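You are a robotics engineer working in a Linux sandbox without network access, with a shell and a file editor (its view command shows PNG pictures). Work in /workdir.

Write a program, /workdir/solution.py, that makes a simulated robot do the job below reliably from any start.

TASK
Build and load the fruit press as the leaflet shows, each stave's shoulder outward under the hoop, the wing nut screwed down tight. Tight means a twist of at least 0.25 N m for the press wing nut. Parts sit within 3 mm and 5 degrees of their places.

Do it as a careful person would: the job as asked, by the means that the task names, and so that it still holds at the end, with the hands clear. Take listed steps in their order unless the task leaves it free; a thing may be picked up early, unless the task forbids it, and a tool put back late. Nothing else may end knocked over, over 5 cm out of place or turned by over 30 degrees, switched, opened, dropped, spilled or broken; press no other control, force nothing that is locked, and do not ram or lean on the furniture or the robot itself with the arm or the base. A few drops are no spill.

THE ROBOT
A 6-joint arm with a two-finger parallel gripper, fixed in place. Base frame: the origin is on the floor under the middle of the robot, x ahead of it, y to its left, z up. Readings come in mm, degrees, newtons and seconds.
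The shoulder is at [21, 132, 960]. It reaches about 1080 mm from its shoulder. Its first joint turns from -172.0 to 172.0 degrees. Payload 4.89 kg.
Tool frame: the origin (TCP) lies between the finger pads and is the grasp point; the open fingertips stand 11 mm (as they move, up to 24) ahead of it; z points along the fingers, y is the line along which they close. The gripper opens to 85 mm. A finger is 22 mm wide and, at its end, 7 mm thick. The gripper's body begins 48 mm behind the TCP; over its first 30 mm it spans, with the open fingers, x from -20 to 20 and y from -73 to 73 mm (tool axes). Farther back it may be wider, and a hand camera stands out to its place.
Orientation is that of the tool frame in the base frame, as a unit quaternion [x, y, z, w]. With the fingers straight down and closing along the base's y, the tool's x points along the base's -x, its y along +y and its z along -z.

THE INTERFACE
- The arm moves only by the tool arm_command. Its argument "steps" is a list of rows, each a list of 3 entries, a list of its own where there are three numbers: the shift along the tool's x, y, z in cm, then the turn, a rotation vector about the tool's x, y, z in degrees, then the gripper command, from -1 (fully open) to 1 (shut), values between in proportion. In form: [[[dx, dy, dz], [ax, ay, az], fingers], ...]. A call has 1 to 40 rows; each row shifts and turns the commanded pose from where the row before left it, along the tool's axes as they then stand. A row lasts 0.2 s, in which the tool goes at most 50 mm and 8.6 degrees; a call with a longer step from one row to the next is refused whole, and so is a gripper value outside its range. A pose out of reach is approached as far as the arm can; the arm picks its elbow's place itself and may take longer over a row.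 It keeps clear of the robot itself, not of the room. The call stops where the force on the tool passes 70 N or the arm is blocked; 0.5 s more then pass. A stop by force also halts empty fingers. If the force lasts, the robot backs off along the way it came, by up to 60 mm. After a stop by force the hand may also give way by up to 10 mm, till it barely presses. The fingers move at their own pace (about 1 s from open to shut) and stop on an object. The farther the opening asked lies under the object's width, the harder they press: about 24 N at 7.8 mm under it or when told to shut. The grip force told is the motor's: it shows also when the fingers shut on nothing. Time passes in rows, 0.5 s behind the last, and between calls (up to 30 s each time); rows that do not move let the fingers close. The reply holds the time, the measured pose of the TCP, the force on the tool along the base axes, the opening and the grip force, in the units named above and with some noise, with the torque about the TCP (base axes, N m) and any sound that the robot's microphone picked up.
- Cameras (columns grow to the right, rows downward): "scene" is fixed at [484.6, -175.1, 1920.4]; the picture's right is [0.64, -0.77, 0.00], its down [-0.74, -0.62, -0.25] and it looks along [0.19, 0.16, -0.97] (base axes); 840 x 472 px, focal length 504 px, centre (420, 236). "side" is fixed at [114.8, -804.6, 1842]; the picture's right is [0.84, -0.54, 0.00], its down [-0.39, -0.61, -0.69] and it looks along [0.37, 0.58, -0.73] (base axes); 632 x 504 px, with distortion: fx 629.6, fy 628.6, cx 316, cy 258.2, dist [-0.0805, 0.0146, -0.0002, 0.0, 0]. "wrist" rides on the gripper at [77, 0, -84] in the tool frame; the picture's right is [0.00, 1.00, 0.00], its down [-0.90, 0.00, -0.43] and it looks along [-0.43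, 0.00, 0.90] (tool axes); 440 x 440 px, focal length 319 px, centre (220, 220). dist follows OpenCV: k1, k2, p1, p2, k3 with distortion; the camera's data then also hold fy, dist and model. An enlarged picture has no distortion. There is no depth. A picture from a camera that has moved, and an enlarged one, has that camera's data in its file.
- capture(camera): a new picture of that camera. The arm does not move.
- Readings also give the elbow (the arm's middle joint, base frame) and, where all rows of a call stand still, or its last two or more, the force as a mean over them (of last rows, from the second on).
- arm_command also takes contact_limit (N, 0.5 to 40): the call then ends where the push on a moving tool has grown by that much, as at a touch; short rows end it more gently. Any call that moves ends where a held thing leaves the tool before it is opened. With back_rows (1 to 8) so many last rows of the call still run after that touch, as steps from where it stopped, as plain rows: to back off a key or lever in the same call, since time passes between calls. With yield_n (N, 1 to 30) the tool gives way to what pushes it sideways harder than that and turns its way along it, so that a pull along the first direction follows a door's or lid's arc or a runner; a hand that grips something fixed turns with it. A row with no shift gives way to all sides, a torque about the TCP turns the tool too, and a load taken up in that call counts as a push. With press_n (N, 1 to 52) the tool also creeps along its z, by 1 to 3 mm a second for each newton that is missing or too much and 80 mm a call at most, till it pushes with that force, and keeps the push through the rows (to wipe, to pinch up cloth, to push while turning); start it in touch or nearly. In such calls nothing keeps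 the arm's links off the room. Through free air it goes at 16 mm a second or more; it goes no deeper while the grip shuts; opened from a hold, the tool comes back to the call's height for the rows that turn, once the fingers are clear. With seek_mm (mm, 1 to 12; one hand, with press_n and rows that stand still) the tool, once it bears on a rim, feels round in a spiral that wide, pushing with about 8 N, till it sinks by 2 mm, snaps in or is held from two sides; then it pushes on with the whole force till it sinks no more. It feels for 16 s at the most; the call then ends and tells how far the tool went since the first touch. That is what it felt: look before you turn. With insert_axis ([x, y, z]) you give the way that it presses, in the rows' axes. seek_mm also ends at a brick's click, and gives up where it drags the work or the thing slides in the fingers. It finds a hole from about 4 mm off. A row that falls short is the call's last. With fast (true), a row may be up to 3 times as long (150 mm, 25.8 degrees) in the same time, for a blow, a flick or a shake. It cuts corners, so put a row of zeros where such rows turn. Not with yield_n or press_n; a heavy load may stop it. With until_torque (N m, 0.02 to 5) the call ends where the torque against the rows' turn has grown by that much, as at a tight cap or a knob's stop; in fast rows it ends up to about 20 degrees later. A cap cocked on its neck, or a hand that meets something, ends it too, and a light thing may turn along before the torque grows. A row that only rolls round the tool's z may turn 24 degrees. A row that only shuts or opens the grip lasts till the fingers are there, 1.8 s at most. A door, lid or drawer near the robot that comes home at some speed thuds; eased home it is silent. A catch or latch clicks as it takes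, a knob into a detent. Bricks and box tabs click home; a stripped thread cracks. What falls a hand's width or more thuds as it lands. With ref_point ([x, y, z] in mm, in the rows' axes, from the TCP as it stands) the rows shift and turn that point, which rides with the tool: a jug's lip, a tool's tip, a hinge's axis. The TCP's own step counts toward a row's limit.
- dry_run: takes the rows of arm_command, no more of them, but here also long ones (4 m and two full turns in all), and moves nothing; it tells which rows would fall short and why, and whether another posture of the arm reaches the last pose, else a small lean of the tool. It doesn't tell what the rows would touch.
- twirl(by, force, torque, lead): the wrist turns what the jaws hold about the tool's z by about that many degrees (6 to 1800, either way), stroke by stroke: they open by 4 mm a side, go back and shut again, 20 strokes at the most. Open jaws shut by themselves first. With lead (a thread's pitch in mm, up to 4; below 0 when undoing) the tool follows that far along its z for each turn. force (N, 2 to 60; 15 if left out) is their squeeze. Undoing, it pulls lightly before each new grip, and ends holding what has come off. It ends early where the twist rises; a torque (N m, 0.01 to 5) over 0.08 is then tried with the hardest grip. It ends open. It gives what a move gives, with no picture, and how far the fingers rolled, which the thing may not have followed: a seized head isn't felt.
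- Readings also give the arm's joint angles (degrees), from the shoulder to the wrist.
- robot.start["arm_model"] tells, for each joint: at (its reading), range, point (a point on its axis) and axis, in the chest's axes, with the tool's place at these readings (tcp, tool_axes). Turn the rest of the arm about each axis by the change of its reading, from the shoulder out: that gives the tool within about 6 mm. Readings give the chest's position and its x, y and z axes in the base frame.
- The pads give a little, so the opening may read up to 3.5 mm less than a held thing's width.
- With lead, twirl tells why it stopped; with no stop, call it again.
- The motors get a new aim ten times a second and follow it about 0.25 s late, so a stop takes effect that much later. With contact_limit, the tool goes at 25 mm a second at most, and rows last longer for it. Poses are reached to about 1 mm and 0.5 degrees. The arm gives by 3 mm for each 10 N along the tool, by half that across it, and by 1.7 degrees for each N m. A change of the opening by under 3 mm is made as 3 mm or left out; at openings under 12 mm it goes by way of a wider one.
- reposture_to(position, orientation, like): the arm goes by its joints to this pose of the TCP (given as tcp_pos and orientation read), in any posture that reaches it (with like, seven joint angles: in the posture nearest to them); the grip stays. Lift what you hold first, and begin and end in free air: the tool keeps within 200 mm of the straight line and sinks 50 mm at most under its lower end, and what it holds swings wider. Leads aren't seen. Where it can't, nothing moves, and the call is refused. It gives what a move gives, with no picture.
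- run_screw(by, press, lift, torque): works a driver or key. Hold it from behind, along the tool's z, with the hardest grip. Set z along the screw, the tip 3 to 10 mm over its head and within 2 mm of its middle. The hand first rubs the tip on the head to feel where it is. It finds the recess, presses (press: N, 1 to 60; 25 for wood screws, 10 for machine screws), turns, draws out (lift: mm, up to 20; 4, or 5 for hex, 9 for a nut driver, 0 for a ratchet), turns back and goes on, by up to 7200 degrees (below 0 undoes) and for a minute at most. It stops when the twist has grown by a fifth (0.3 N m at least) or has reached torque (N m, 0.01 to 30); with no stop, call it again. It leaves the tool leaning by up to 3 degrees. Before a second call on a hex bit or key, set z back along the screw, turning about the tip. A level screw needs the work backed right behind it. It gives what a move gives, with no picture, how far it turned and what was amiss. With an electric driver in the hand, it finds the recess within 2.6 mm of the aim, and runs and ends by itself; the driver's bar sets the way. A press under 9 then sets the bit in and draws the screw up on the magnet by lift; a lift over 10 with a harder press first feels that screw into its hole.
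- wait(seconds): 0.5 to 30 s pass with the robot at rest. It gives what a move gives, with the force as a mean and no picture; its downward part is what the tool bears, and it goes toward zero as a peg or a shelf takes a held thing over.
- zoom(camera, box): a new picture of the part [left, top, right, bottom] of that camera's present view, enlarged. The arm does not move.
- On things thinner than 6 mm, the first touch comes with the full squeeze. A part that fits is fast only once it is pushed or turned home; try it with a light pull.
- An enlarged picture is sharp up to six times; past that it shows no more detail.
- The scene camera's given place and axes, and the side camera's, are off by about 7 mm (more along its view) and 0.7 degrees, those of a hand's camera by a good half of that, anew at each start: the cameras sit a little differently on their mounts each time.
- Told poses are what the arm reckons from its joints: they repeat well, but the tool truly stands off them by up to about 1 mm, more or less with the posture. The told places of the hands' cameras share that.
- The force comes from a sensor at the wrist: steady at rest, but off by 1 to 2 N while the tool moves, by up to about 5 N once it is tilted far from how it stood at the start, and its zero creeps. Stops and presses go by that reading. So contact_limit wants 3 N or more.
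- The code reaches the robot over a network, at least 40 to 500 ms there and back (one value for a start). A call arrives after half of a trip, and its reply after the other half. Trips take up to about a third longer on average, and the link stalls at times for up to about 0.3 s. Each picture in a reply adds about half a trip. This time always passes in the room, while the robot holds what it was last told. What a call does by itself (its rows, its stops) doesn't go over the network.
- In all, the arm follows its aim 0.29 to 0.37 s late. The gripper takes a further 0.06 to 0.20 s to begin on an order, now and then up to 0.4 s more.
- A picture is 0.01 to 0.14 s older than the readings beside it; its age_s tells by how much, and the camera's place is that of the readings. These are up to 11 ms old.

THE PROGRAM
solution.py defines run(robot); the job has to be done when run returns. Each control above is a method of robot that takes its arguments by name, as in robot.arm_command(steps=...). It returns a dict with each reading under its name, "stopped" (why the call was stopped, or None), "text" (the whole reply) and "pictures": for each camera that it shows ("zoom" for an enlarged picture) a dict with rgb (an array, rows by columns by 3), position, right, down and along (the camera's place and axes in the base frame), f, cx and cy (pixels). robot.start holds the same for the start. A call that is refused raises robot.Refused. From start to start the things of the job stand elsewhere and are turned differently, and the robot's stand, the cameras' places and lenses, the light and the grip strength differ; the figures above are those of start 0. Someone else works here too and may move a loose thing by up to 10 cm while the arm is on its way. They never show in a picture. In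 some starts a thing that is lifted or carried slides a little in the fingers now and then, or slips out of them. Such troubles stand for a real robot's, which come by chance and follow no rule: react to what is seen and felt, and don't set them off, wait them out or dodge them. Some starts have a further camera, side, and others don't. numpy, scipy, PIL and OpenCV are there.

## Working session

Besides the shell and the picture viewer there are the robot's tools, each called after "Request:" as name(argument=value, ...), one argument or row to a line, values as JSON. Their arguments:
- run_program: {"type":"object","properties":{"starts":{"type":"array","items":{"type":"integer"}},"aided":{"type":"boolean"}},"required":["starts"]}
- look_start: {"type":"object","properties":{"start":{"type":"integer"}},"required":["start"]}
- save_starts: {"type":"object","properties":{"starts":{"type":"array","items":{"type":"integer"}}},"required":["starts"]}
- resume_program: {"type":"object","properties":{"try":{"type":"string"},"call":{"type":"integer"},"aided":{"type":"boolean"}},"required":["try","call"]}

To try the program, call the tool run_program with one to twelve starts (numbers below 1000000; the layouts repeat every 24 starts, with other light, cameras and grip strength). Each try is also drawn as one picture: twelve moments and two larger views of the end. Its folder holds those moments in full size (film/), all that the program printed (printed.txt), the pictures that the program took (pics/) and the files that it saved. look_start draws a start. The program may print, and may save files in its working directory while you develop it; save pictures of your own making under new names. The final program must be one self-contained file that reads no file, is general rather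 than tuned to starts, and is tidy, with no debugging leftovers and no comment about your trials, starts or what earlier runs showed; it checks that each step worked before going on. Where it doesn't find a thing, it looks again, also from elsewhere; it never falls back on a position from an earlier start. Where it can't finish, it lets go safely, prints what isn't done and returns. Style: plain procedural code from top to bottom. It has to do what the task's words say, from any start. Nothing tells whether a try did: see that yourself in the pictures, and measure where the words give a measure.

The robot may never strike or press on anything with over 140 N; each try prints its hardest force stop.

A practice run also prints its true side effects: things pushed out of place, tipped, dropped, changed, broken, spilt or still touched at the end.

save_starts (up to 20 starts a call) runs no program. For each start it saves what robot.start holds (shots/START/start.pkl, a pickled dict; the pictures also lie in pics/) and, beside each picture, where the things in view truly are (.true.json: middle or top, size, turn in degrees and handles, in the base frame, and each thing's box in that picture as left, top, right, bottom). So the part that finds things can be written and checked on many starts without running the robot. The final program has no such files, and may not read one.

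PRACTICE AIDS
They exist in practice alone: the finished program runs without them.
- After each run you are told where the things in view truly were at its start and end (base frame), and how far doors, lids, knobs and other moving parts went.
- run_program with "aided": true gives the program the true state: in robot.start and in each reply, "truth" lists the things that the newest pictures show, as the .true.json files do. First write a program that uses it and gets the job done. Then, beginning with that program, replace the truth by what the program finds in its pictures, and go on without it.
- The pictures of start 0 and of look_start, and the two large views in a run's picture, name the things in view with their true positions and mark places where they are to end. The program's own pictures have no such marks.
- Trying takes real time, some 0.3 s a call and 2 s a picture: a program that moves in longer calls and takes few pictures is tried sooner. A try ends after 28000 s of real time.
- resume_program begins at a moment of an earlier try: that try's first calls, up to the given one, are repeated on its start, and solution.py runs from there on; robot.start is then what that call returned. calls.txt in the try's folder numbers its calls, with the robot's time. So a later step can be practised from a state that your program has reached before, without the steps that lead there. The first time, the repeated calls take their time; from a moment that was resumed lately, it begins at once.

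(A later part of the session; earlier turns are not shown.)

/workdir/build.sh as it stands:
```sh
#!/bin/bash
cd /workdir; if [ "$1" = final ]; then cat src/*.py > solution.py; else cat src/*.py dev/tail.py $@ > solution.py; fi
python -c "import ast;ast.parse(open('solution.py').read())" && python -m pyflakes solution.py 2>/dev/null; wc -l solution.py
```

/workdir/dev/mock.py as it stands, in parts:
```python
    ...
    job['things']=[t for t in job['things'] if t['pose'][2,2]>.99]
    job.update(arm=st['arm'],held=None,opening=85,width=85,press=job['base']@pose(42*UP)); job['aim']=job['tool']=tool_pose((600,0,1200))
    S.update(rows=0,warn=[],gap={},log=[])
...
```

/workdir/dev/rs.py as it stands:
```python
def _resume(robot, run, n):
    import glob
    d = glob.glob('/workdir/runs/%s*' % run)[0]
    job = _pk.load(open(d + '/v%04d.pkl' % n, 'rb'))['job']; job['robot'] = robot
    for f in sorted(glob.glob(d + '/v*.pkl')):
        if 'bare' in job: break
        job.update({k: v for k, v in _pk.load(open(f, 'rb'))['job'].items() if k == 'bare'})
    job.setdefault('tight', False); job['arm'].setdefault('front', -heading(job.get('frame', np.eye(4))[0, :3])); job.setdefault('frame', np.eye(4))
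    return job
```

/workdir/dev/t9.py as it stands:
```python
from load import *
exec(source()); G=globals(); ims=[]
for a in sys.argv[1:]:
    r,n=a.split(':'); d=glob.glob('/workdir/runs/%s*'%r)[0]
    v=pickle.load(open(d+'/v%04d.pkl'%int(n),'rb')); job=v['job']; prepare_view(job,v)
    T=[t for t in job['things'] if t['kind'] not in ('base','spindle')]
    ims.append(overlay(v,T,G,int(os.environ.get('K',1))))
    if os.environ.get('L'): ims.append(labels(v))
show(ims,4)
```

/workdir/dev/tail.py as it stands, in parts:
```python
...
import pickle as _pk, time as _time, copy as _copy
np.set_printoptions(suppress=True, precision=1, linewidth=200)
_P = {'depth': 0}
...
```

View /workdir/m0.png

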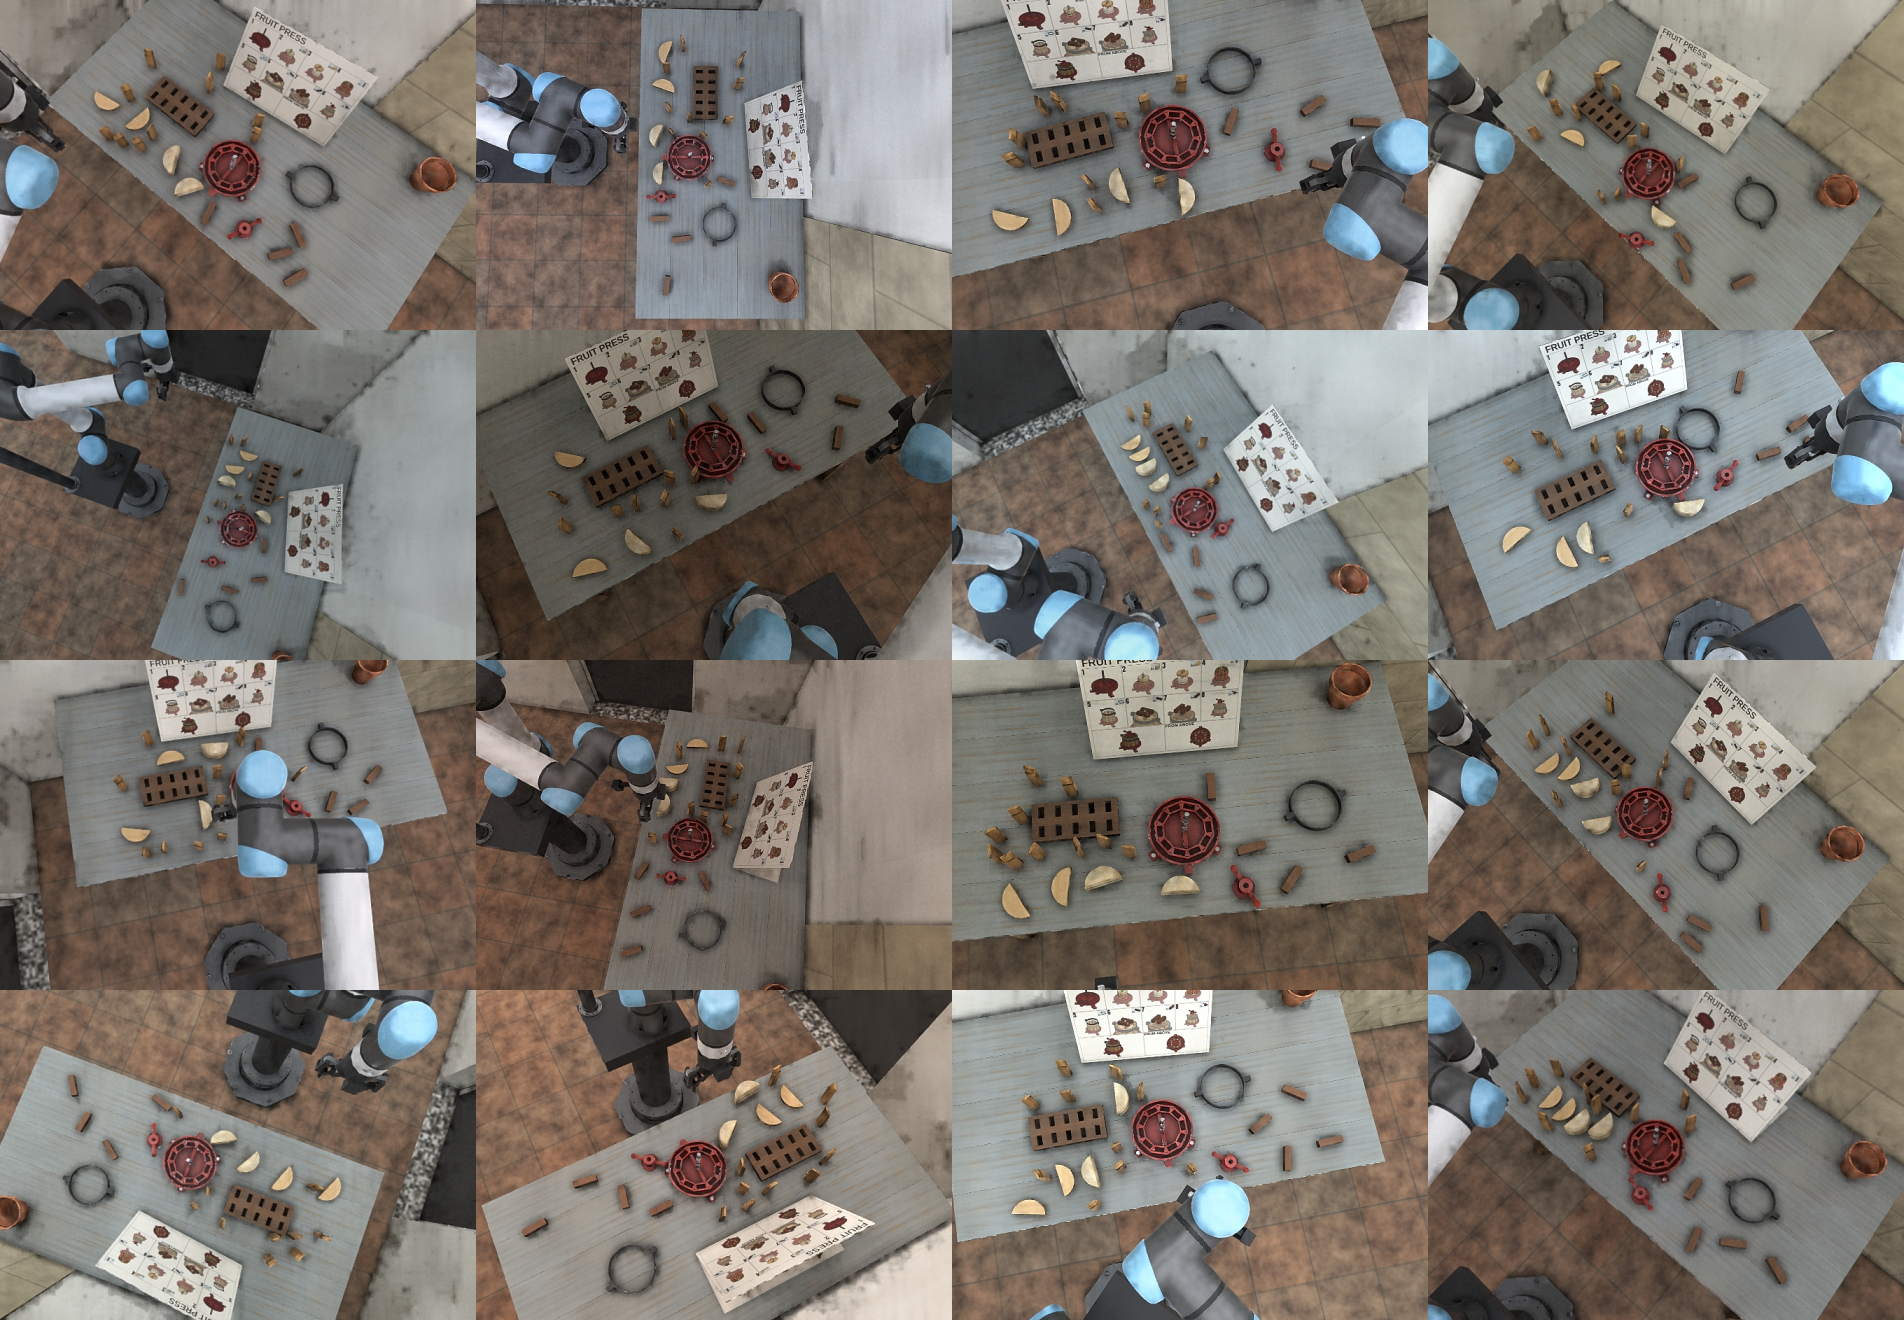

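```bash
cd /workdir && sed -i "s/job.update(arm=st\['arm'\],/job.update(arm=dict(st['arm'],front=0.),/" dev/mock.py && sed -i 's/^np.set_printoptions(suppress=True, precision=1, linewidth=200)/np.set_printoptions(suppress=True, precision=1, linewidth=200); import warnings; warnings.simplefilter("ignore", UserWarning)/' dev/tail.py && ./build.sh; df -h /workdir | tail -1; du -sh runs
```

```text
1902 solution.py
/dev/vda        252G  4.2G   77G   6% /
2.7G	runs
```

Request:
run_program(
  starts=[49,50,51,52,53,54],
)

```text
start 49: the program ran to its end; ended at 1570 s after 553 calls; force stops 0; side effects: none; picture: runs/037_start49/film.png
truly, at the start (base frame, mm): oak stave middle [817.0, -10.0, 792.0], turned -136.0 degrees; oak stave middle [923.0, 59.0, 792.0], turned -95.0 degrees; oak stave middle [979.0, 330.0, 792.0], turned 150.0 degrees; oak stave middle [659.0, 287.0, 792.0], turned 94.0 degrees; oak stave middle [968.0, 219.0, 792.0], turned -82.0 degrees; oak stave middle [727.0, 392.0, 792.0], turned 19.0 degrees; oak stave middle [685.0, 3.0, 792.0], turned 37.0 degrees; oak stave middle [671.0, 111.0, 792.0], turned 40.0 degrees; oak stave middle [758.0, 70.0, 792.0], turned 7.0 degrees; oak stave middle [840.0, -212.0, 792.0], turned -49.0 degrees; pulp bundle middle [613.0, -2.0, 771.0], turned 156.0 degrees; half-moon board middle [651.0, 225.0, 747.0], turned 71.0 degrees; pulp bundle middle [628.0, -168.0, 771.0], turned 175.0 degrees; half-moon board middle [645.0, 379.0, 747.0], turned 160.0 degrees; press block middle [921.0, -200.0, 751.0], turned 161.0 degrees; press block middle [671.0, -639.0, 751.0], turned -99.0 degrees
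truly, at the end (base frame, mm): oak stave middle [760.0, -36.0, 834.0], turned 90.0 degrees; oak stave middle [722.0, -49.0, 834.0], turned 126.0 degrees; oak stave middle [722.0, -152.0, 834.0], turned -126.0 degrees; oak stave middle [699.0, -120.0, 834.0], turned -162.0 degrees; oak stave middle [699.0, -81.0, 835.0], turned 162.0 degrees; oak stave middle [760.0, -164.0, 834.0], turned -90.0 degrees; oak stave middle [798.0, -48.0, 834.0], turned 54.0 degrees; oak stave middle [798.0, -152.0, 835.0], turned -54.0 degrees; oak stave middle [821.0, -120.0, 835.0], turned -18.0 degrees; oak stave middle [820.0, -80.0, 834.0], turned 18.0 degrees; pulp bundle middle [761.0, -71.0, 813.0], turned 90.0 degrees; half-moon board middle [760.0, -70.0, 851.0], turned 90.0 degrees; pulp bundle middle [759.0, -130.0, 813.0], turned -90.0 degrees; half-moon board middle [759.0, -132.0, 851.0], turned -90.0 degrees; press block middle [760.0, -80.0, 891.0], turned 179.0 degrees; press block middle [761.0, -122.0, 891.0], turned 0.0 degrees
The press is built and loaded, and its nut is tight.

start 50: the program ran to its end; ended at 1612 s after 635 calls; force stops 0; side effects: none; picture: runs/037_start50/film.png
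truly, at the start (base frame, mm): oak stave middle [695.0, 253.0, 792.0], turned -61.0 degrees; oak stave middle [646.0, 65.0, 792.0], turned -177.0 degrees; oak stave middle [940.0, 337.0, 792.0], turned -91.0 degrees; oak stave middle [877.0, 52.0, 792.0], turned -171.0 degrees; oak stave middle [805.0, 442.0, 792.0], turned -174.0 degrees; oak stave middle [628.0, 252.0, 792.0], turned -71.0 degrees; oak stave middle [941.0, 289.0, 792.0], turned 137.0 degrees; oak stave middle [906.0, -63.0, 792.0], turned 171.0 degrees; oak stave middle [845.0, 127.0, 792.0], turned 162.0 degrees; oak stave middle [864.0, 420.0, 792.0], turned -105.0 degrees; pulp bundle middle [593.0, 2.0, 771.0], turned -98.0 degrees; half-moon board middle [629.0, 349.0, 747.0], turned -93.0 degrees; pulp bundle middle [665.0, 183.0, 771.0], turned 93.0 degrees; half-moon board middle [649.0, 500.0, 747.0], turned 153.0 degrees; press block middle [774.0, -178.0, 751.0], turned 145.0 degrees; press block middle [580.0, -398.0, 751.0], turned 59.0 degrees
truly, at the end (base frame, mm): oak stave middle [699.0, -20.0, 835.0], turned -163.0 degrees; oak stave middle [821.0, 20.0, 834.0], turned 18.0 degrees; oak stave middle [722.0, 52.0, 834.0], turned 126.0 degrees; oak stave middle [797.0, 52.0, 834.0], turned 54.0 degrees; oak stave middle [722.0, -52.0, 835.0], turned -126.0 degrees; oak stave middle [760.0, -64.0, 834.0], turned -90.0 degrees; oak stave middle [760.0, 64.0, 835.0], turned 90.0 degrees; oak stave middle [798.0, -51.0, 834.0], turned -54.0 degrees; oak stave middle [821.0, -20.0, 835.0], turned -18.0 degrees; oak stave middle [699.0, 20.0, 834.0], turned 162.0 degrees; pulp bundle middle [761.0, -29.0, 813.0], turned -88.0 degrees; half-moon board middle [761.0, -31.0,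 851.0], turned -90.0 degrees; pulp bundle middle [761.0, 29.0, 813.0], turned 90.0 degrees; half-moon board middle [760.0, 31.0, 851.0], turned 90.0 degrees; press block middle [781.0, -1.0, 869.0], turned 90.0 degrees; press block middle [760.0, -21.0, 891.0], turned 180.0 degrees
The press is built and loaded, and its nut is tight.

start 51: the program ran to its end; ended at 1840 s after 703 calls; force stops 0; side effects: none; picture: runs/037_start51/film.png
truly, at the start (base frame, mm): oak stave middle [804.0, 394.0, 792.0], turned -142.0 degrees; oak stave middle [757.0, -61.0, 792.0], turned 126.0 degrees; oak stave middle [483.0, 59.0, 792.0], turned 162.0 degrees; oak stave middle [816.0, 307.0, 792.0], turned 6.0 degrees; oak stave middle [650.0, 360.0, 792.0], turned 171.0 degrees; oak stave middle [488.0, 414.0, 792.0], turned 70.0 degrees; oak stave middle [614.0, 431.0, 792.0], turned -122.0 degrees; oak stave middle [530.0, 25.0, 792.0], turned 116.0 degrees; oak stave middle [710.0, 127.0, 792.0], turned 45.0 degrees; oak stave middle [773.0, 121.0, 792.0], turned 10.0 degrees; pulp bundle middle [569.0, -141.0, 771.0], turned -173.0 degrees; half-moon board middle [587.0, 313.0, 747.0], turned 15.0 degrees; pulp bundle middle [661.0, 564.0, 771.0], turned 119.0 degrees; half-moon board middle [896.0, 440.0, 747.0], turned 76.0 degrees; press block middle [744.0, -118.0, 751.0], turned -18.0 degrees; press block middle [602.0, -474.0, 751.0], turned -23.0 degrees
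truly, at the end (base frame, mm): oak stave middle [622.0, -51.0, 834.0], turned -126.0 degrees; oak stave middle [721.0, -19.0, 835.0], turned -18.0 degrees; oak stave middle [599.0, 20.0, 835.0], turned 162.0 degrees; oak stave middle [623.0, 52.0, 834.0], turned 126.0 degrees; oak stave middle [660.0, 64.0, 834.0], turned 90.0 degrees; oak stave middle [599.0, -19.0, 834.0], turned -162.0 degrees; oak stave middle [660.0, -64.0, 834.0], turned -90.0 degrees; oak stave middle [698.0, -51.0, 834.0], turned -54.0 degrees; oak stave middle [721.0, 20.0, 834.0], turned 18.0 degrees; oak stave middle [698.0, 52.0, 834.0], turned 54.0 degrees; pulp bundle middle [661.0, -29.0, 813.0], turned -90.0 degrees; half-moon board middle [661.0, 31.0, 851.0], turned 90.0 degrees; pulp bundle middle [661.0, 32.0, 813.0], turned 90.0 degrees; half-moon board middle [659.0, -30.0, 851.0], turned -90.0 degrees; press block middle [681.0, 1.0, 869.0], turned -90.0 degrees; press block middle [661.0, 21.0, 891.0], turned 0.0 degrees
The press is built and loaded, and its nut is tight.

start 52: the program ran to its end; ended at 1317 s after 506 calls; force stops 0; side effects: none; picture: runs/037_start52/film.png
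truly, at the start (base frame, mm): oak stave middle [799.0, 11.0, 792.0], turned 29.0 degrees; oak stave middle [961.0, 121.0, 792.0], turned 108.0 degrees; oak stave middle [659.0, -11.0, 792.0], turned -17.0 degrees; oak stave middle [648.0, -109.0, 792.0], turned 31.0 degrees; oak stave middle [1020.0, 294.0, 792.0], turned -47.0 degrees; oak stave middle [690.0, 363.0, 792.0], turned 150.0 degrees; oak stave middle [621.0, 347.0, 792.0], turned -144.0 degrees; oak stave middle [703.0, -8.0, 792.0], turned 37.0 degrees; oak stave middle [785.0, 188.0, 792.0], turned 8.0 degrees; oak stave middle [759.0, 61.0, 792.0], turned 109.0 degrees; pulp bundle middle [917.0, 10.0, 771.0], turned 71.0 degrees; half-moon board middle [695.0, 204.0, 747.0], turned -77.0 degrees; pulp bundle middle [673.0, 127.0, 771.0], turned 94.0 degrees; half-moon board middle [738.0, 300.0, 747.0], turned -89.0 degrees; press block middle [632.0, -468.0, 751.0], turned -77.0 degrees; press block middle [994.0, -304.0, 751.0], turned 26.0 degrees
truly, at the end (base frame, mm): oak stave middle [848.0, -48.0, 835.0], turned 54.0 degrees; oak stave middle [772.0, -49.0, 834.0], turned 126.0 degrees; oak stave middle [848.0, -152.0, 834.0], turned -54.0 degrees; oak stave middle [871.0, -120.0, 834.0], turned -18.0 degrees; oak stave middle [810.0, -164.0, 834.0], turned -90.0 degrees; oak stave middle [749.0, -120.0, 835.0], turned -162.0 degrees; oak stave middle [773.0, -152.0, 834.0], turned -126.0 degrees; oak stave middle [871.0, -80.0, 835.0], turned 18.0 degrees; oak stave middle [749.0, -81.0, 834.0], turned 162.0 degrees; oak stave middle [810.0, -36.0, 834.0], turned 90.0 degrees; pulp bundle middle [810.0, -70.0, 813.0], turned 90.0 degrees; half-moon board middle [811.0, -131.0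, 851.0], turned -90.0 degrees; pulp bundle middle [810.0, -130.0, 813.0], turned -90.0 degrees; half-moon board middle [811.0, -69.0, 851.0], turned 90.0 degrees; press block middle [790.0, -100.0, 869.0], turned -90.0 degrees; press block middle [811.0, -80.0, 891.0], turned 0.0 degrees
The press is built and loaded, and its nut is tight.

start 53: the program ran to its end; ended at 1424 s after 612 calls; force stops 0; side effects: none; picture: runs/037_start53/film.png
truly, at the start (base frame, mm): oak stave middle [799.0, -69.0, 792.0], turned -88.0 degrees; oak stave middle [607.0, -4.0, 798.0], turned -149.0 degrees; oak stave middle [779.0, -16.0, 792.0], turned 80.0 degrees; oak stave middle [626.0, 252.0, 792.0], turned 0.0 degrees; oak stave middle [473.0, 127.0, 792.0], turned 109.0 degrees; oak stave middle [587.0, 108.0, 792.0], turned -142.0 degrees; oak stave middle [748.0, 392.0, 792.0], turned -55.0 degrees; oak stave middle [617.0, 193.0, 792.0], turned -116.0 degrees; oak stave middle [657.0, 411.0, 792.0], turned 64.0 degrees; oak stave middle [638.0, 66.0, 792.0], turned 138.0 degrees; pulp bundle middle [512.0, -12.0, 771.0], turned 156.0 degrees; half-moon board middle [860.0, 322.0, 747.0], turned 139.0 degrees; pulp bundle middle [509.0, 251.0, 771.0], turned 111.0 degrees; half-moon board middle [522.0, 404.0, 747.0], turned -16.0 degrees; press block middle [684.0, -281.0, 751.0], turned 7.0 degrees; press block middle [778.0, -187.0, 751.0], turned -171.0 degrees
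truly, at the end (base frame, mm): oak stave middle [799.0, -69.0, 792.0], turned -88.0 degrees; oak stave middle [607.0, -4.0, 798.0], turned -149.0 degrees; oak stave middle [779.0, -16.0, 792.0], turned 80.0 degrees; oak stave middle [626.0, 252.0, 792.0], turned 0.0 degrees; oak stave middle [457.0, 52.0, 747.0], turned 75.0 degrees; oak stave middle [587.0, 108.0, 792.0], turned -142.0 degrees; oak stave middle [748.0, 392.0, 792.0], turned -55.0 degrees; oak stave middle [617.0, 193.0, 792.0], turned -116.0 degrees; oak stave middle [657.0, 411.0, 792.0], turned 64.0 degrees; oak stave middle [638.0, 66.0, 792.0], turned 138.0 degrees; pulp bundle middle [661.0, -70.0, 813.0], turned 89.0 degrees; half-moon board middle [860.0, 322.0, 747.0], turned 139.0 degrees; pulp bundle middle [516.0, 216.0, 760.0], turned 26.0 degrees; half-moon board middle [522.0, 404.0, 747.0], turned -16.0 degrees; press block middle [684.0, -281.0, 751.0], turned 7.0 degrees; press block middle [778.0, -187.0, 751.0], turned -171.0 degrees
Not done: the pulp bundles, the boards, the staves, the hoop, the lower blocks, the upper blocks, the wing nut, tightening the nut.

start 54: the program ran to its end; ended at 1309 s after 507 calls; force stops 0; side effects: none; picture: runs/037_start54/film.png
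truly, at the start (base frame, mm): oak stave middle [775.0, 474.0, 792.0], turned 14.0 degrees; oak stave middle [651.0, -35.0, 792.0], turned 30.0 degrees; oak stave middle [670.0, 17.0, 792.0], turned -72.0 degrees; oak stave middle [824.0, 409.0, 792.0], turned -136.0 degrees; oak stave middle [920.0, 16.0, 792.0], turned -100.0 degrees; oak stave middle [994.0, 195.0, 792.0], turned 61.0 degrees; oak stave middle [979.0, 303.0, 792.0], turned -175.0 degrees; oak stave middle [963.0, 22.0, 792.0], turned -5.0 degrees; oak stave middle [855.0, 457.0, 792.0], turned -100.0 degrees; oak stave middle [642.0, 64.0, 792.0], turned -71.0 degrees; pulp bundle middle [743.0, 117.0, 771.0], turned -82.0 degrees; half-moon board middle [730.0, 285.0, 747.0], turned -90.0 degrees; pulp bundle middle [724.0, 209.0, 771.0], turned -91.0 degrees; half-moon board middle [721.0, 353.0, 747.0], turned -84.0 degrees; press block middle [676.0, -360.0, 751.0], turned 132.0 degrees; press block middle [644.0, -112.0, 751.0], turned 86.0 degrees
truly, at the end (base frame, mm): oak stave middle [772.0, -102.0, 834.0], turned -126.0 degrees; oak stave middle [848.0, 1.0, 834.0], turned 54.0 degrees; oak stave middle [871.0, -70.0, 835.0], turned -18.0 degrees; oak stave middle [749.0, -70.0, 834.0], turned -162.0 degrees; oak stave middle [871.0, -31.0, 834.0], turned 18.0 degrees; oak stave middle [810.0, 14.0, 834.0], turned 90.0 degrees; oak stave middle [749.0, -30.0, 835.0], turned 163.0 degrees; oak stave middle [848.0, -102.0, 834.0], turned -54.0 degrees; oak stave middle [773.0, 2.0, 834.0], turned 126.0 degrees; oak stave middle [810.0, -114.0, 834.0], turned -90.0 degrees; pulp bundle middle [810.0, -80.0, 813.0], turned -91.0 degrees; half-moon board middle [810.0, -81.0,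 851.0], turned -90.0 degrees; pulp bundle middle [810.0, -20.0, 813.0], turned 89.0 degrees; half-moon board middle [809.0, -20.0, 851.0], turned 90.0 degrees; press block middle [810.0, -71.0, 891.0], turned 180.0 degrees; press block middle [789.0, -50.0, 869.0], turned 90.0 degrees
The press is built and loaded, and its nut is tight.
```

```bash
cd /workdir; ./lf 037_start49 037_start50 037_start51 037_start52 037_start54; ./lg 037_start53 . 200 | cut -c1-200 | head -60
```

```text
== 037_start49
#47 survey 12s  le64 ra81 pu88 bo94 bo85 pu92 st87 st83 st77 st84 st78 st85 st84 st87 st80 st91 bl87 bl87 bl84 bl79 wi87 ho61
#111 make_way 1s board [644.2 378.1 740.2][160.5 -0. -0.] s0.89 True
#254 lower False [-0.6 -0.2 17.9]
#258 lower False [-0.8 0.4 17.9]
#262 lower False [-0.5 -0.3 18.]
#266 lower False [-0. 0.3 18.1]
#270 lower False [-0.1 -0.1 18.]
#306 held st [0. -0. -3.5][-0. -0. -0.] w 9.9 err SLID
#424 CHECK False block [-1.7 -1.2 -1.3][-0.5 -0.4 -1.5] s0.79
#550 tighten True 934.2 0.44
== 037_start50
#47 survey 12s  le64 ra81 bo86 pu82 bo89 pu87 st89 st80 st84 st83 st87 st83 st85 st81 st82 st85 bl93 bl80 bl85 bl82 bl53 wi88 ho64
#76 TAKE False pulp bundle [664.8 182.9 740.1][92.9 0. 0.] s0.90
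#217 !! stopped in row 14: the held thing left the tool [612.7, 85.9, 853.1] w 0.0
#218 carry False 1.5s [613. 86. 853.]
#225 look_for_fallen None
#307 !! stopped in row 9: the held thing left the tool [712.5, 413.2, 852.4] w 0.0
#308 carry False 1.0s [713. 413. 852.]
#315 look_for_fallen None
#332 make_way 3s stave [648.2 153.1 746.8][-65.6 90. 8.5] s0.79 True
#341 held st [-4.3 -0. -0.4][-0. 11.1 -0.] w 29.9 err SLID
#353 make_way 1s stave [674.4 223.5 745.8][88.2 88.9 -107.6] s0.91 True
#362 held st [-1.9 -0. -2.][0. 1.2 -0.] w 29.9 err SLID
#390 make_way 1s stave [798.1 448.4 746.7][19.6 90. -165.2] s0.81 True
#398 held st [-2. 0. -2.2][-0. 1.3 0.] w 29.9 err SLID
#415 held st [-0. -0. -13.3][0. 0. -0.] w 9.9 err SLID
#417 lower False [-0.6 -0.4 10.5]
#419 held st [0. -7.4 1.2][-0. 0. -4.1] w 9.9 err SLID
#527 !! stopped in row 33: the held thing left the tool [889.9, -204.2, 784.9] w 0.0
#528 carry False 1.0s [890. -204. 785.]
#535 look_for_fallen None
#632 tighten True 934.7 0.42
== 037_start51
#47 survey 12s  le56 ra80 bo85 pu91 pu87 bo79 st84 st81 st85 st91 st79 st89 st83 st83 st81 st86 bl86 bl87 bl87 bl84 wi86 ho62
#80 held pu [0. 8.6 -0.1][0. -0. 9.] w 38.8 err SLID
#82 lower False [-0.1 0. 11.6]
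#86 lower False [0.1 0.9 11.2]
#90 lower False [-1.3 0.3 13.1]
#94 lower False [0.3 0.1 9.9]
#98 lower False [-0.6 -0.2 14.5]
#102 lower False [0.1 0.9 10.4]
#110 put_aside pulp bundle [689.8 -240. 746.8][0.2 0.4 -0.] s0.50
#140 !! stopped in row 17: the held thing left the tool [628.9, 118.9, 856.8] w 12.1
#141 carry False 0.8s [629. 119. 857.]
#150 CHECK False pulp bundle [1.8 0.3 1.2][-0.3 -0. -0.1] s0.84
#156 look_for_fallen None
#174 CHECK False pulp bundle [2.2 -0.9 0.6][-1.6 0.3 0.3] s0.88
#216 make_way 0s board [895.4 440.8 740.9][75.6 -0. -0.] s0.87 True
#243 held bo [0. 0.4 -3.2][-0. -0. 1.7] w 43.7 err SLID
#311 held st [0. -0. -2.1][-0. 0. -0.] w 9.9 err SLID
#359 held st [0. -0. -5.4][-0. -0. -0.] w 9.9 err SLID
#373 !! stopped in row 6: the held thing left the tool [783.3, 379.2, 889.9] w 0.0
#374 carry False 1.2s [783. 379. 890.]
#381 look_for_fallen None
#391 !! stopped in row 29: the held thing left the tool [541.8, 5.4, 915.8] w 0.0
#392 carry False 1.0s [542. 5. 916.]
#407 look_for_fallen None
#428 held st [-0. -0. -2.9][0. -0. -0.] w 9.9 err SLID
#449 make_way 2s stave [495.2 73.7 746.5][169.2 87.8 99.9] s0.81 True
#457 held st [-1.7 0. -2.7][-0. 1.1 0.] w 30.4 err SLID
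#485 make_way 1s stave [766.6 415.7 746.9][-0.5 86. -101.8] s0.83 True
#493 held st [-1.4 0. -2.7][0. 0.9 0.] w 30.4 err SLID
#510 held st [-0. -0. -3.8][0. -0. -0.] w 9.9 err SLID
#700 tighten True 935.8 0.43
== 037_start52
#47 survey 12s  le69 ra78 bo92 bo92 pu94 pu92 st88 st85 st94 st91 st88 st88 st94 st83 st92 st88 bl94 bl88 bl87 bl92 wi90 ho60
#503 tighten True 939.5 0.43
== 037_start54
#47 survey 12s  le67 ra83 bo91 bo91 pu85 pu86 st92 st92 st74 st85 st92 st93 st89 st90 st93 st91 bl91 bl89 bl84 bl90 wi88 ho61
#131 make_way 0s wing nut [876. -171.7 740.4][10.3 0. -0.] s0.87 True
#504 tighten True 935.2 0.41
#23 calibrate True base [660.3 -99.5 739.9][-0. -0. -0.] s0.67 [2.9 2.3 -0.7 -0.4 0.2 -0.2] frame 0.1
#47 survey 11s  ba66 sp0 le81 ra77 pu93 bo93 pu90 bo94 st95 st94 st87 st88 st91 st88 st62 st86 st92 st89 bl93 bl90 bl90 bl81 wi91 ho62
#51 inspect 1s [512. -12.] [49, 51] pu90 st69 st91 st94 st83 
#56 TAKE True pulp bundle [511.8 -11.9 739.9][156.1 -0. -0.] s0.90 grip [-0.3 25. 67.3][-90. -15. -180.] w40 o62 c5.7 -> 0 w 39.9
#58 carry True 0.7s [636. -70. 878.]
#59 held pu [0. -0. -0.][-0. 0. 0.] w 39.9 err 
#61 lower True [0.1 -0.7 -0.1]
#67 CHECK True pulp bundle [0.1 -0.5 -0.3][-0.8 0.8 0.4] s0.91
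#71 inspect 1s [509. 251.] [69, 71] pu91 st83 st91 st90 bo95 st79 
#76 TAKE True pulp bundle [508.9 251.2 739.9][110.6 0. 0.] s0.91 grip [-0.3 25. 67.3][90. 15. 180.] w40 o62 c7.9 -> 1 w 39.9
#77 !! stopped in row 15: the held thing left the tool; the commanded pose is now the measured one {'heard': 'thud'} [496.9, 145.0, 932.0] w 7.5
#78 carry False 1.2s [497. 145. 932.]
#85 inspect 3s [497. 145.] [81, 83, 85] pu89 st89 st89 st86 st89 st82 
#85 look_for_fallen None
#93 inspect 1s [514. 111.] [87, 89, 91, 93] pu84 st91 st77 st88 st90 st86 
#105 inspect 2s [515. 159.] [101, 103, 105] pu84 st89 st88 st81 st82 st87 
#105 drag None pulp bundle [515.4 188.8 763.9][43.3 -81.3 45.9] s0.85
#113 inspect 1s [517. 107.] [107, 109, 111, 113] pu83 st92 st78 st89 st91 st85 
#113 make_way 1s pulp bundle [518.9 136.3 760.6][72.8 -76.9 13.5] s0.84 True
#115 TAKE False pulp bundle [518.9 136.3 760.6][72.8 -76.9 13.5] s0.84 grip [15.8 0. 30.][90. 0. -90.] w61 o83 c20.3 -> [537.8 235.4 760.4][41.3 -90. 0.] w 85.2
#123 inspect 2s [517. 107.] [117, 119, 121, 123] pu83 st90 st81 st90 st90 st85 
#131 inspect 1s [521. 161.] [125, 127, 129, 131] pu84 st88 st82 st81 st87 st90 
#131 make_way 1s pulp bundle [512.8 132.9 760.][82. -88.2 171.2] s0.84 True
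#136 TAKE True pulp bundle [512.8 132.9 760.][82. -88.2 171.2] s0.84 grip [15.8 0. 30.][-90. 0. 90.] w61 o83 c19.2 -> [541.7 229.7 760.4][28.2 -90. 0.] w 62.4
#138 carry True 0.6s [515. 215. 788.]
#139 held pu [0. -0. 0.][-0. 0. 0.] w 62.4 err 
#141 lower True [-0.8 0.2 -0.5]
#151 inspect 1s [516. 216.] [145, 147, 149, 151] pu85 st89 st84 st90 
#151 make_way 1s pulp bundle [541.8 230. 758.8][172.9 -89.6 -144.8] s0.85 True
#156 TAKE True pulp bundle [541.8 230. 758.8][172.9 -89.6 -144.8] s0.85 grip [1.8 -0. 30.][90. 0. -90.] w61 o83 c18.2 -> [541.7 229.7 760.4][28.1 -90. 0.] w 62.1
#159 lower True [-1.1 -0.3 -0.4]
#169 inspect 1s [516. 215.] [163, 165, 167, 169] pu84 st88 st84 st88 
#169 make_way 1s pulp bundle [542.1 229.3 758.9][178.2 -89.5 -150.1] s0.85 True
#174 TAKE True pulp bundle [542.1 229.3 758.9][178.2 -89.5 -150.1] s0.85 grip [1.8 -0. 30.][90. 0. -90.] w61 o83 c18.2 -> [541.7 229.7 760.4][28.1 -90. 0.] w 62.1
#177 lower True [-1.2 -0.2 0.1]
#187 inspect 1s [515. 215.] [181, 183, 185, 187] pu85 st88 st82 st90 
#187 make_way 1s pulp bundle [541.8 229.3 758.9][-165.6 -89.5 -166.3] s0.86 True
#192 TAKE True pulp bundle [541.8 229.3 758.9][-165.6 -89.5 -166.3] s0.86 grip [1.9 -0. 30.][90. 0. -90.] w61 o83 c18.2 -> [541.8 229.6 760.4][28. -90. 0.] w 62.1
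#195 lower True [-1.4 0.2 -1.2]
#205 inspect 1s [516. 216.] [199, 201, 203, 205] pu85 st90 st83 st87 
#205 make_way 1s pulp bundle [489.1 202.3 758.5][177.8 -89.4 30.1] s0.85 True
#210 TAKE True pulp bundle [489.1 202.3 758.5][177.8 -89.4 30.1] s0.85 grip [15.8 0. 30.][-90. -0. 90.] w61 o83 c19.0 -> [541.8 229.6 760.4][27.9 -90. 0.] w 62.1
#212 carry True 0.5s [515. 216. 789.]
#213 held pu [0. 0. -0.][0. 0. 0.] w 62.1 err 
#215 lower True [-1.8 0.4 0.3]
#225 inspect 1s [515. 216.] [219, 221, 223, 225] pu87 st89 st82 st91 
#225 make_way 1s pulp bundle [488. 201. 758.4][-166.2 -89. 14.2] s0.87 True
#230 TAKE True pulp bundle [488. 201. 758.4][-166.2 -89. 14.2] s0.87 grip [15.8 0. 30.][-90. -0. 90.] w61 o83 c19.0 -> [541.8 229.6 760.4][28. -90. 0.] w 62.1
#232 carry True 0.5s [515. 215. 790.]
#233 held pu [-0. -0. -0.][0. 0. -0.] w 62.1 err 
#235 lower True [-1. -0.6 0.2]
#245 inspect 1s [515. 215.] [239, 241, 243, 245] pu86 st87 st81 st89 
#245 make_way 1s pulp bundle [542.4 228.6 759.][-169.7 -89.4 -162.4] s0.86 True
#250 TAKE True pulp bundle [542.4 228.6 759.][-169.7 -89.4 -162.4] s0.86 grip [1.9 -0. 30.][90. 0. -90.] w61 o83 c18.2 -> [541.8 229.6 760.4][27.8 -90. 0.] w 62.1
#253 lower True [-1.5 0.1 0.5]
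#263 inspect 1s [515. 215.] [257, 259, 261, 263] pu85 st88 st83 st90 
#263 make_way 1s pulp bundle [488.2 200.8 758.4][-163. -89.4 10.9] s0.85 True
#268 TAKE True pulp bundle [488.2 200.8 758.4][-163. -89.4 10.9] s0.85 grip [15.8 0. 30.][-90. -0. 90.] w61 o83 c19.0 -> [541.8 229.6 760.4][27.9 -90. 0.] w 62.1
#270 carry True 0.4s [516. 216. 788.]
#271 held pu [0. -0. 0.][0. 0. -0.] w 62.1 err 
```

View /workdir/runs/037_start53/film.png

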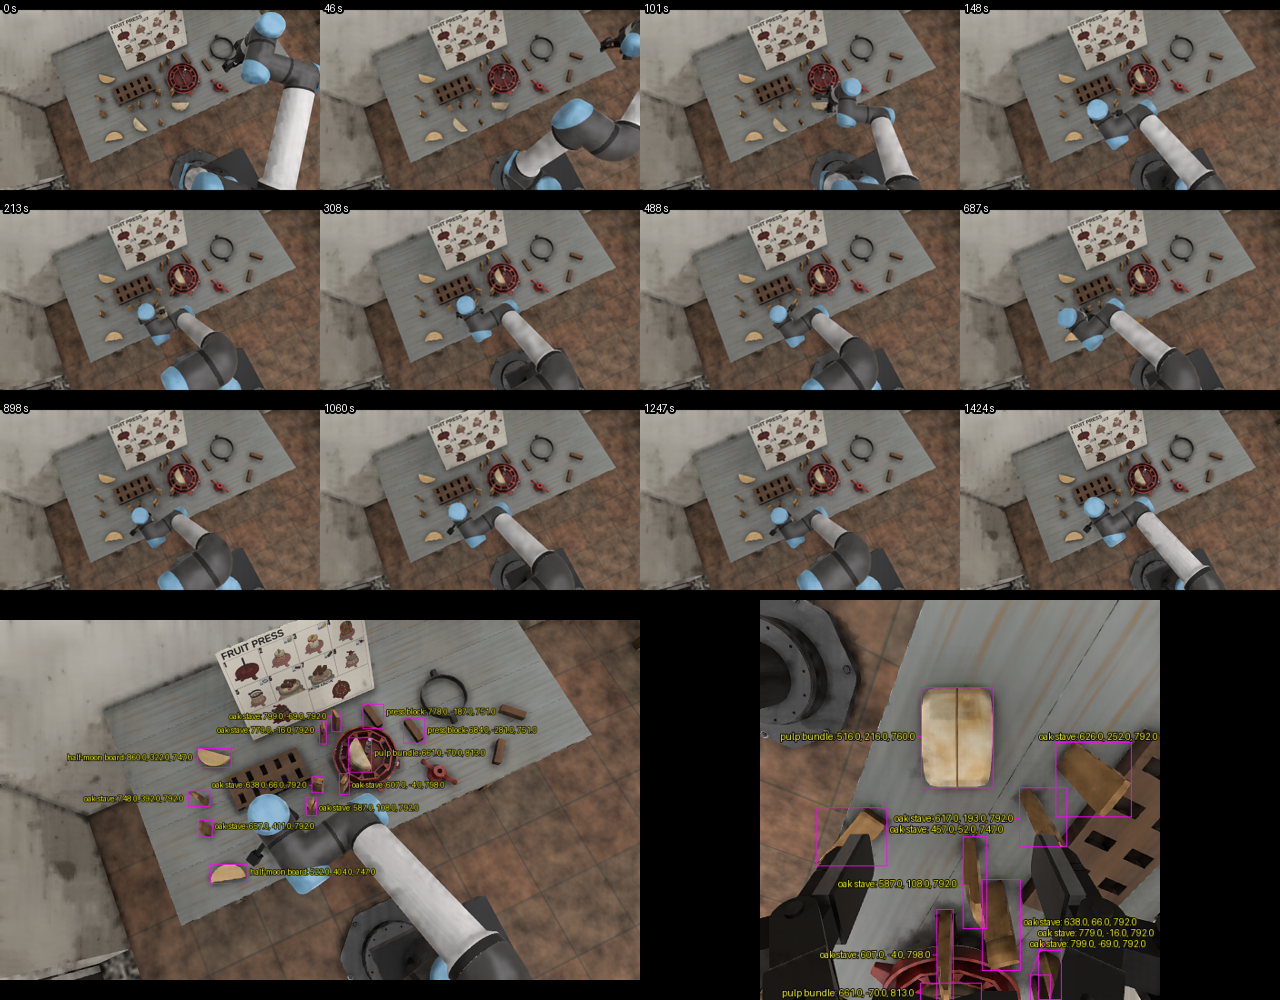

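```bash
cd /workdir && sed -n '94,99p;114,116p' runs/037_start53/calls.log | cut -c1-260; cd dev; K=1 python t9.py 037_start53:87 037_start53:89 037_start53:91 037_start53:93 037_start53:107 037_start53:109 037_start53:111 037_start53:113; cat x_tip.py
```

```text
#94 arm_ {'steps': 14} t204.5 p[515.1, 133.7, 871.3] F[-0.2, 0.6, 0.9] T[-0.11, -0.02, 0.0] w20.1/0.0  
#95 arm_ {'steps': 3} t205.7 p[515.2, 133.6, 831.7] F[-0.1, 0.2, 0.4] T[-0.04, 0.01, 0.02] w20.1/0.0  
#96 arm_ {'steps': 12, 'contact_limit': 6.0} t208.2 p[515.2, 134.3, 811.0] F[0.1, 0.9, 1.2] T[-0.07, 0.06, 0.0] w20.1/0.1 stopped in row 10: TOUCH 
#97 arm_ {'steps': 21, 'press_n': 14} t213.1 p[515.8, 180.9, 764.2] F[-3.2, -1.5, 14.0] T[0.04, 0.08, 0.0] w20.4/1.0  
#98 arm_ {'steps': 4} t214.6 p[515.4, 193.7, 767.5] F[-0.3, -0.8, -0.8] T[0.08, -0.02, 0.0] w19.5/0.1  
#99 arm_ {'steps': 7} t216.6 p[515.2, 193.4, 847.7] F[-0.3, 0.5, -0.7] T[-0.08, -0.04, -0.02] w19.5/0.1  
#114 arm_ {'steps': 28} t259.6 p[519.6, 128.0, 860.2] F[-0.1, 0.8, 0.8] T[-0.06, -0.02, 0.02] w85.2/0.0  
#115 capt {'camera': 'wrist'} tNone pNone FNone TNone wNone/None  
#116 arm_ {'steps': 22} t264.9 p[537.8, 157.4, 892.2] F[-1.0, -0.6, 0.0] T[0.08, -0.12, 0.0] w85.2/0.1  
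RUN = ('022_start31', 74)
exec(open('/workdir/dev/rs.py').read())
def _test(robot):
    run, n = RUN
    job = _resume(robot, run, n)
    for t in job['things']:
        if 'place' in t: _log(t['place'])
    c = [t['centre'] for t in _pk.load(open('/workdir/runs/%s/v%04d.pkl' % (run, n), 'rb'))['truth'] if 'bundle' in t['name'] and t['tilt'] > 30][0]
    inspect(job, np.array(c, float), (-80, 0, 80), 300)
    for k in range(4):
        ts = [t for t in job['things'] if t['kind'] in HALF_MOONS and not stands(t)]
        if not ts: break
        t = ts[0]; study(job, t); _log(_t(t))
        p = plan_tip(job, t); _log('tip', p and (_e(p['tool']), p['shift']))
        free_up(job, t, [])
```

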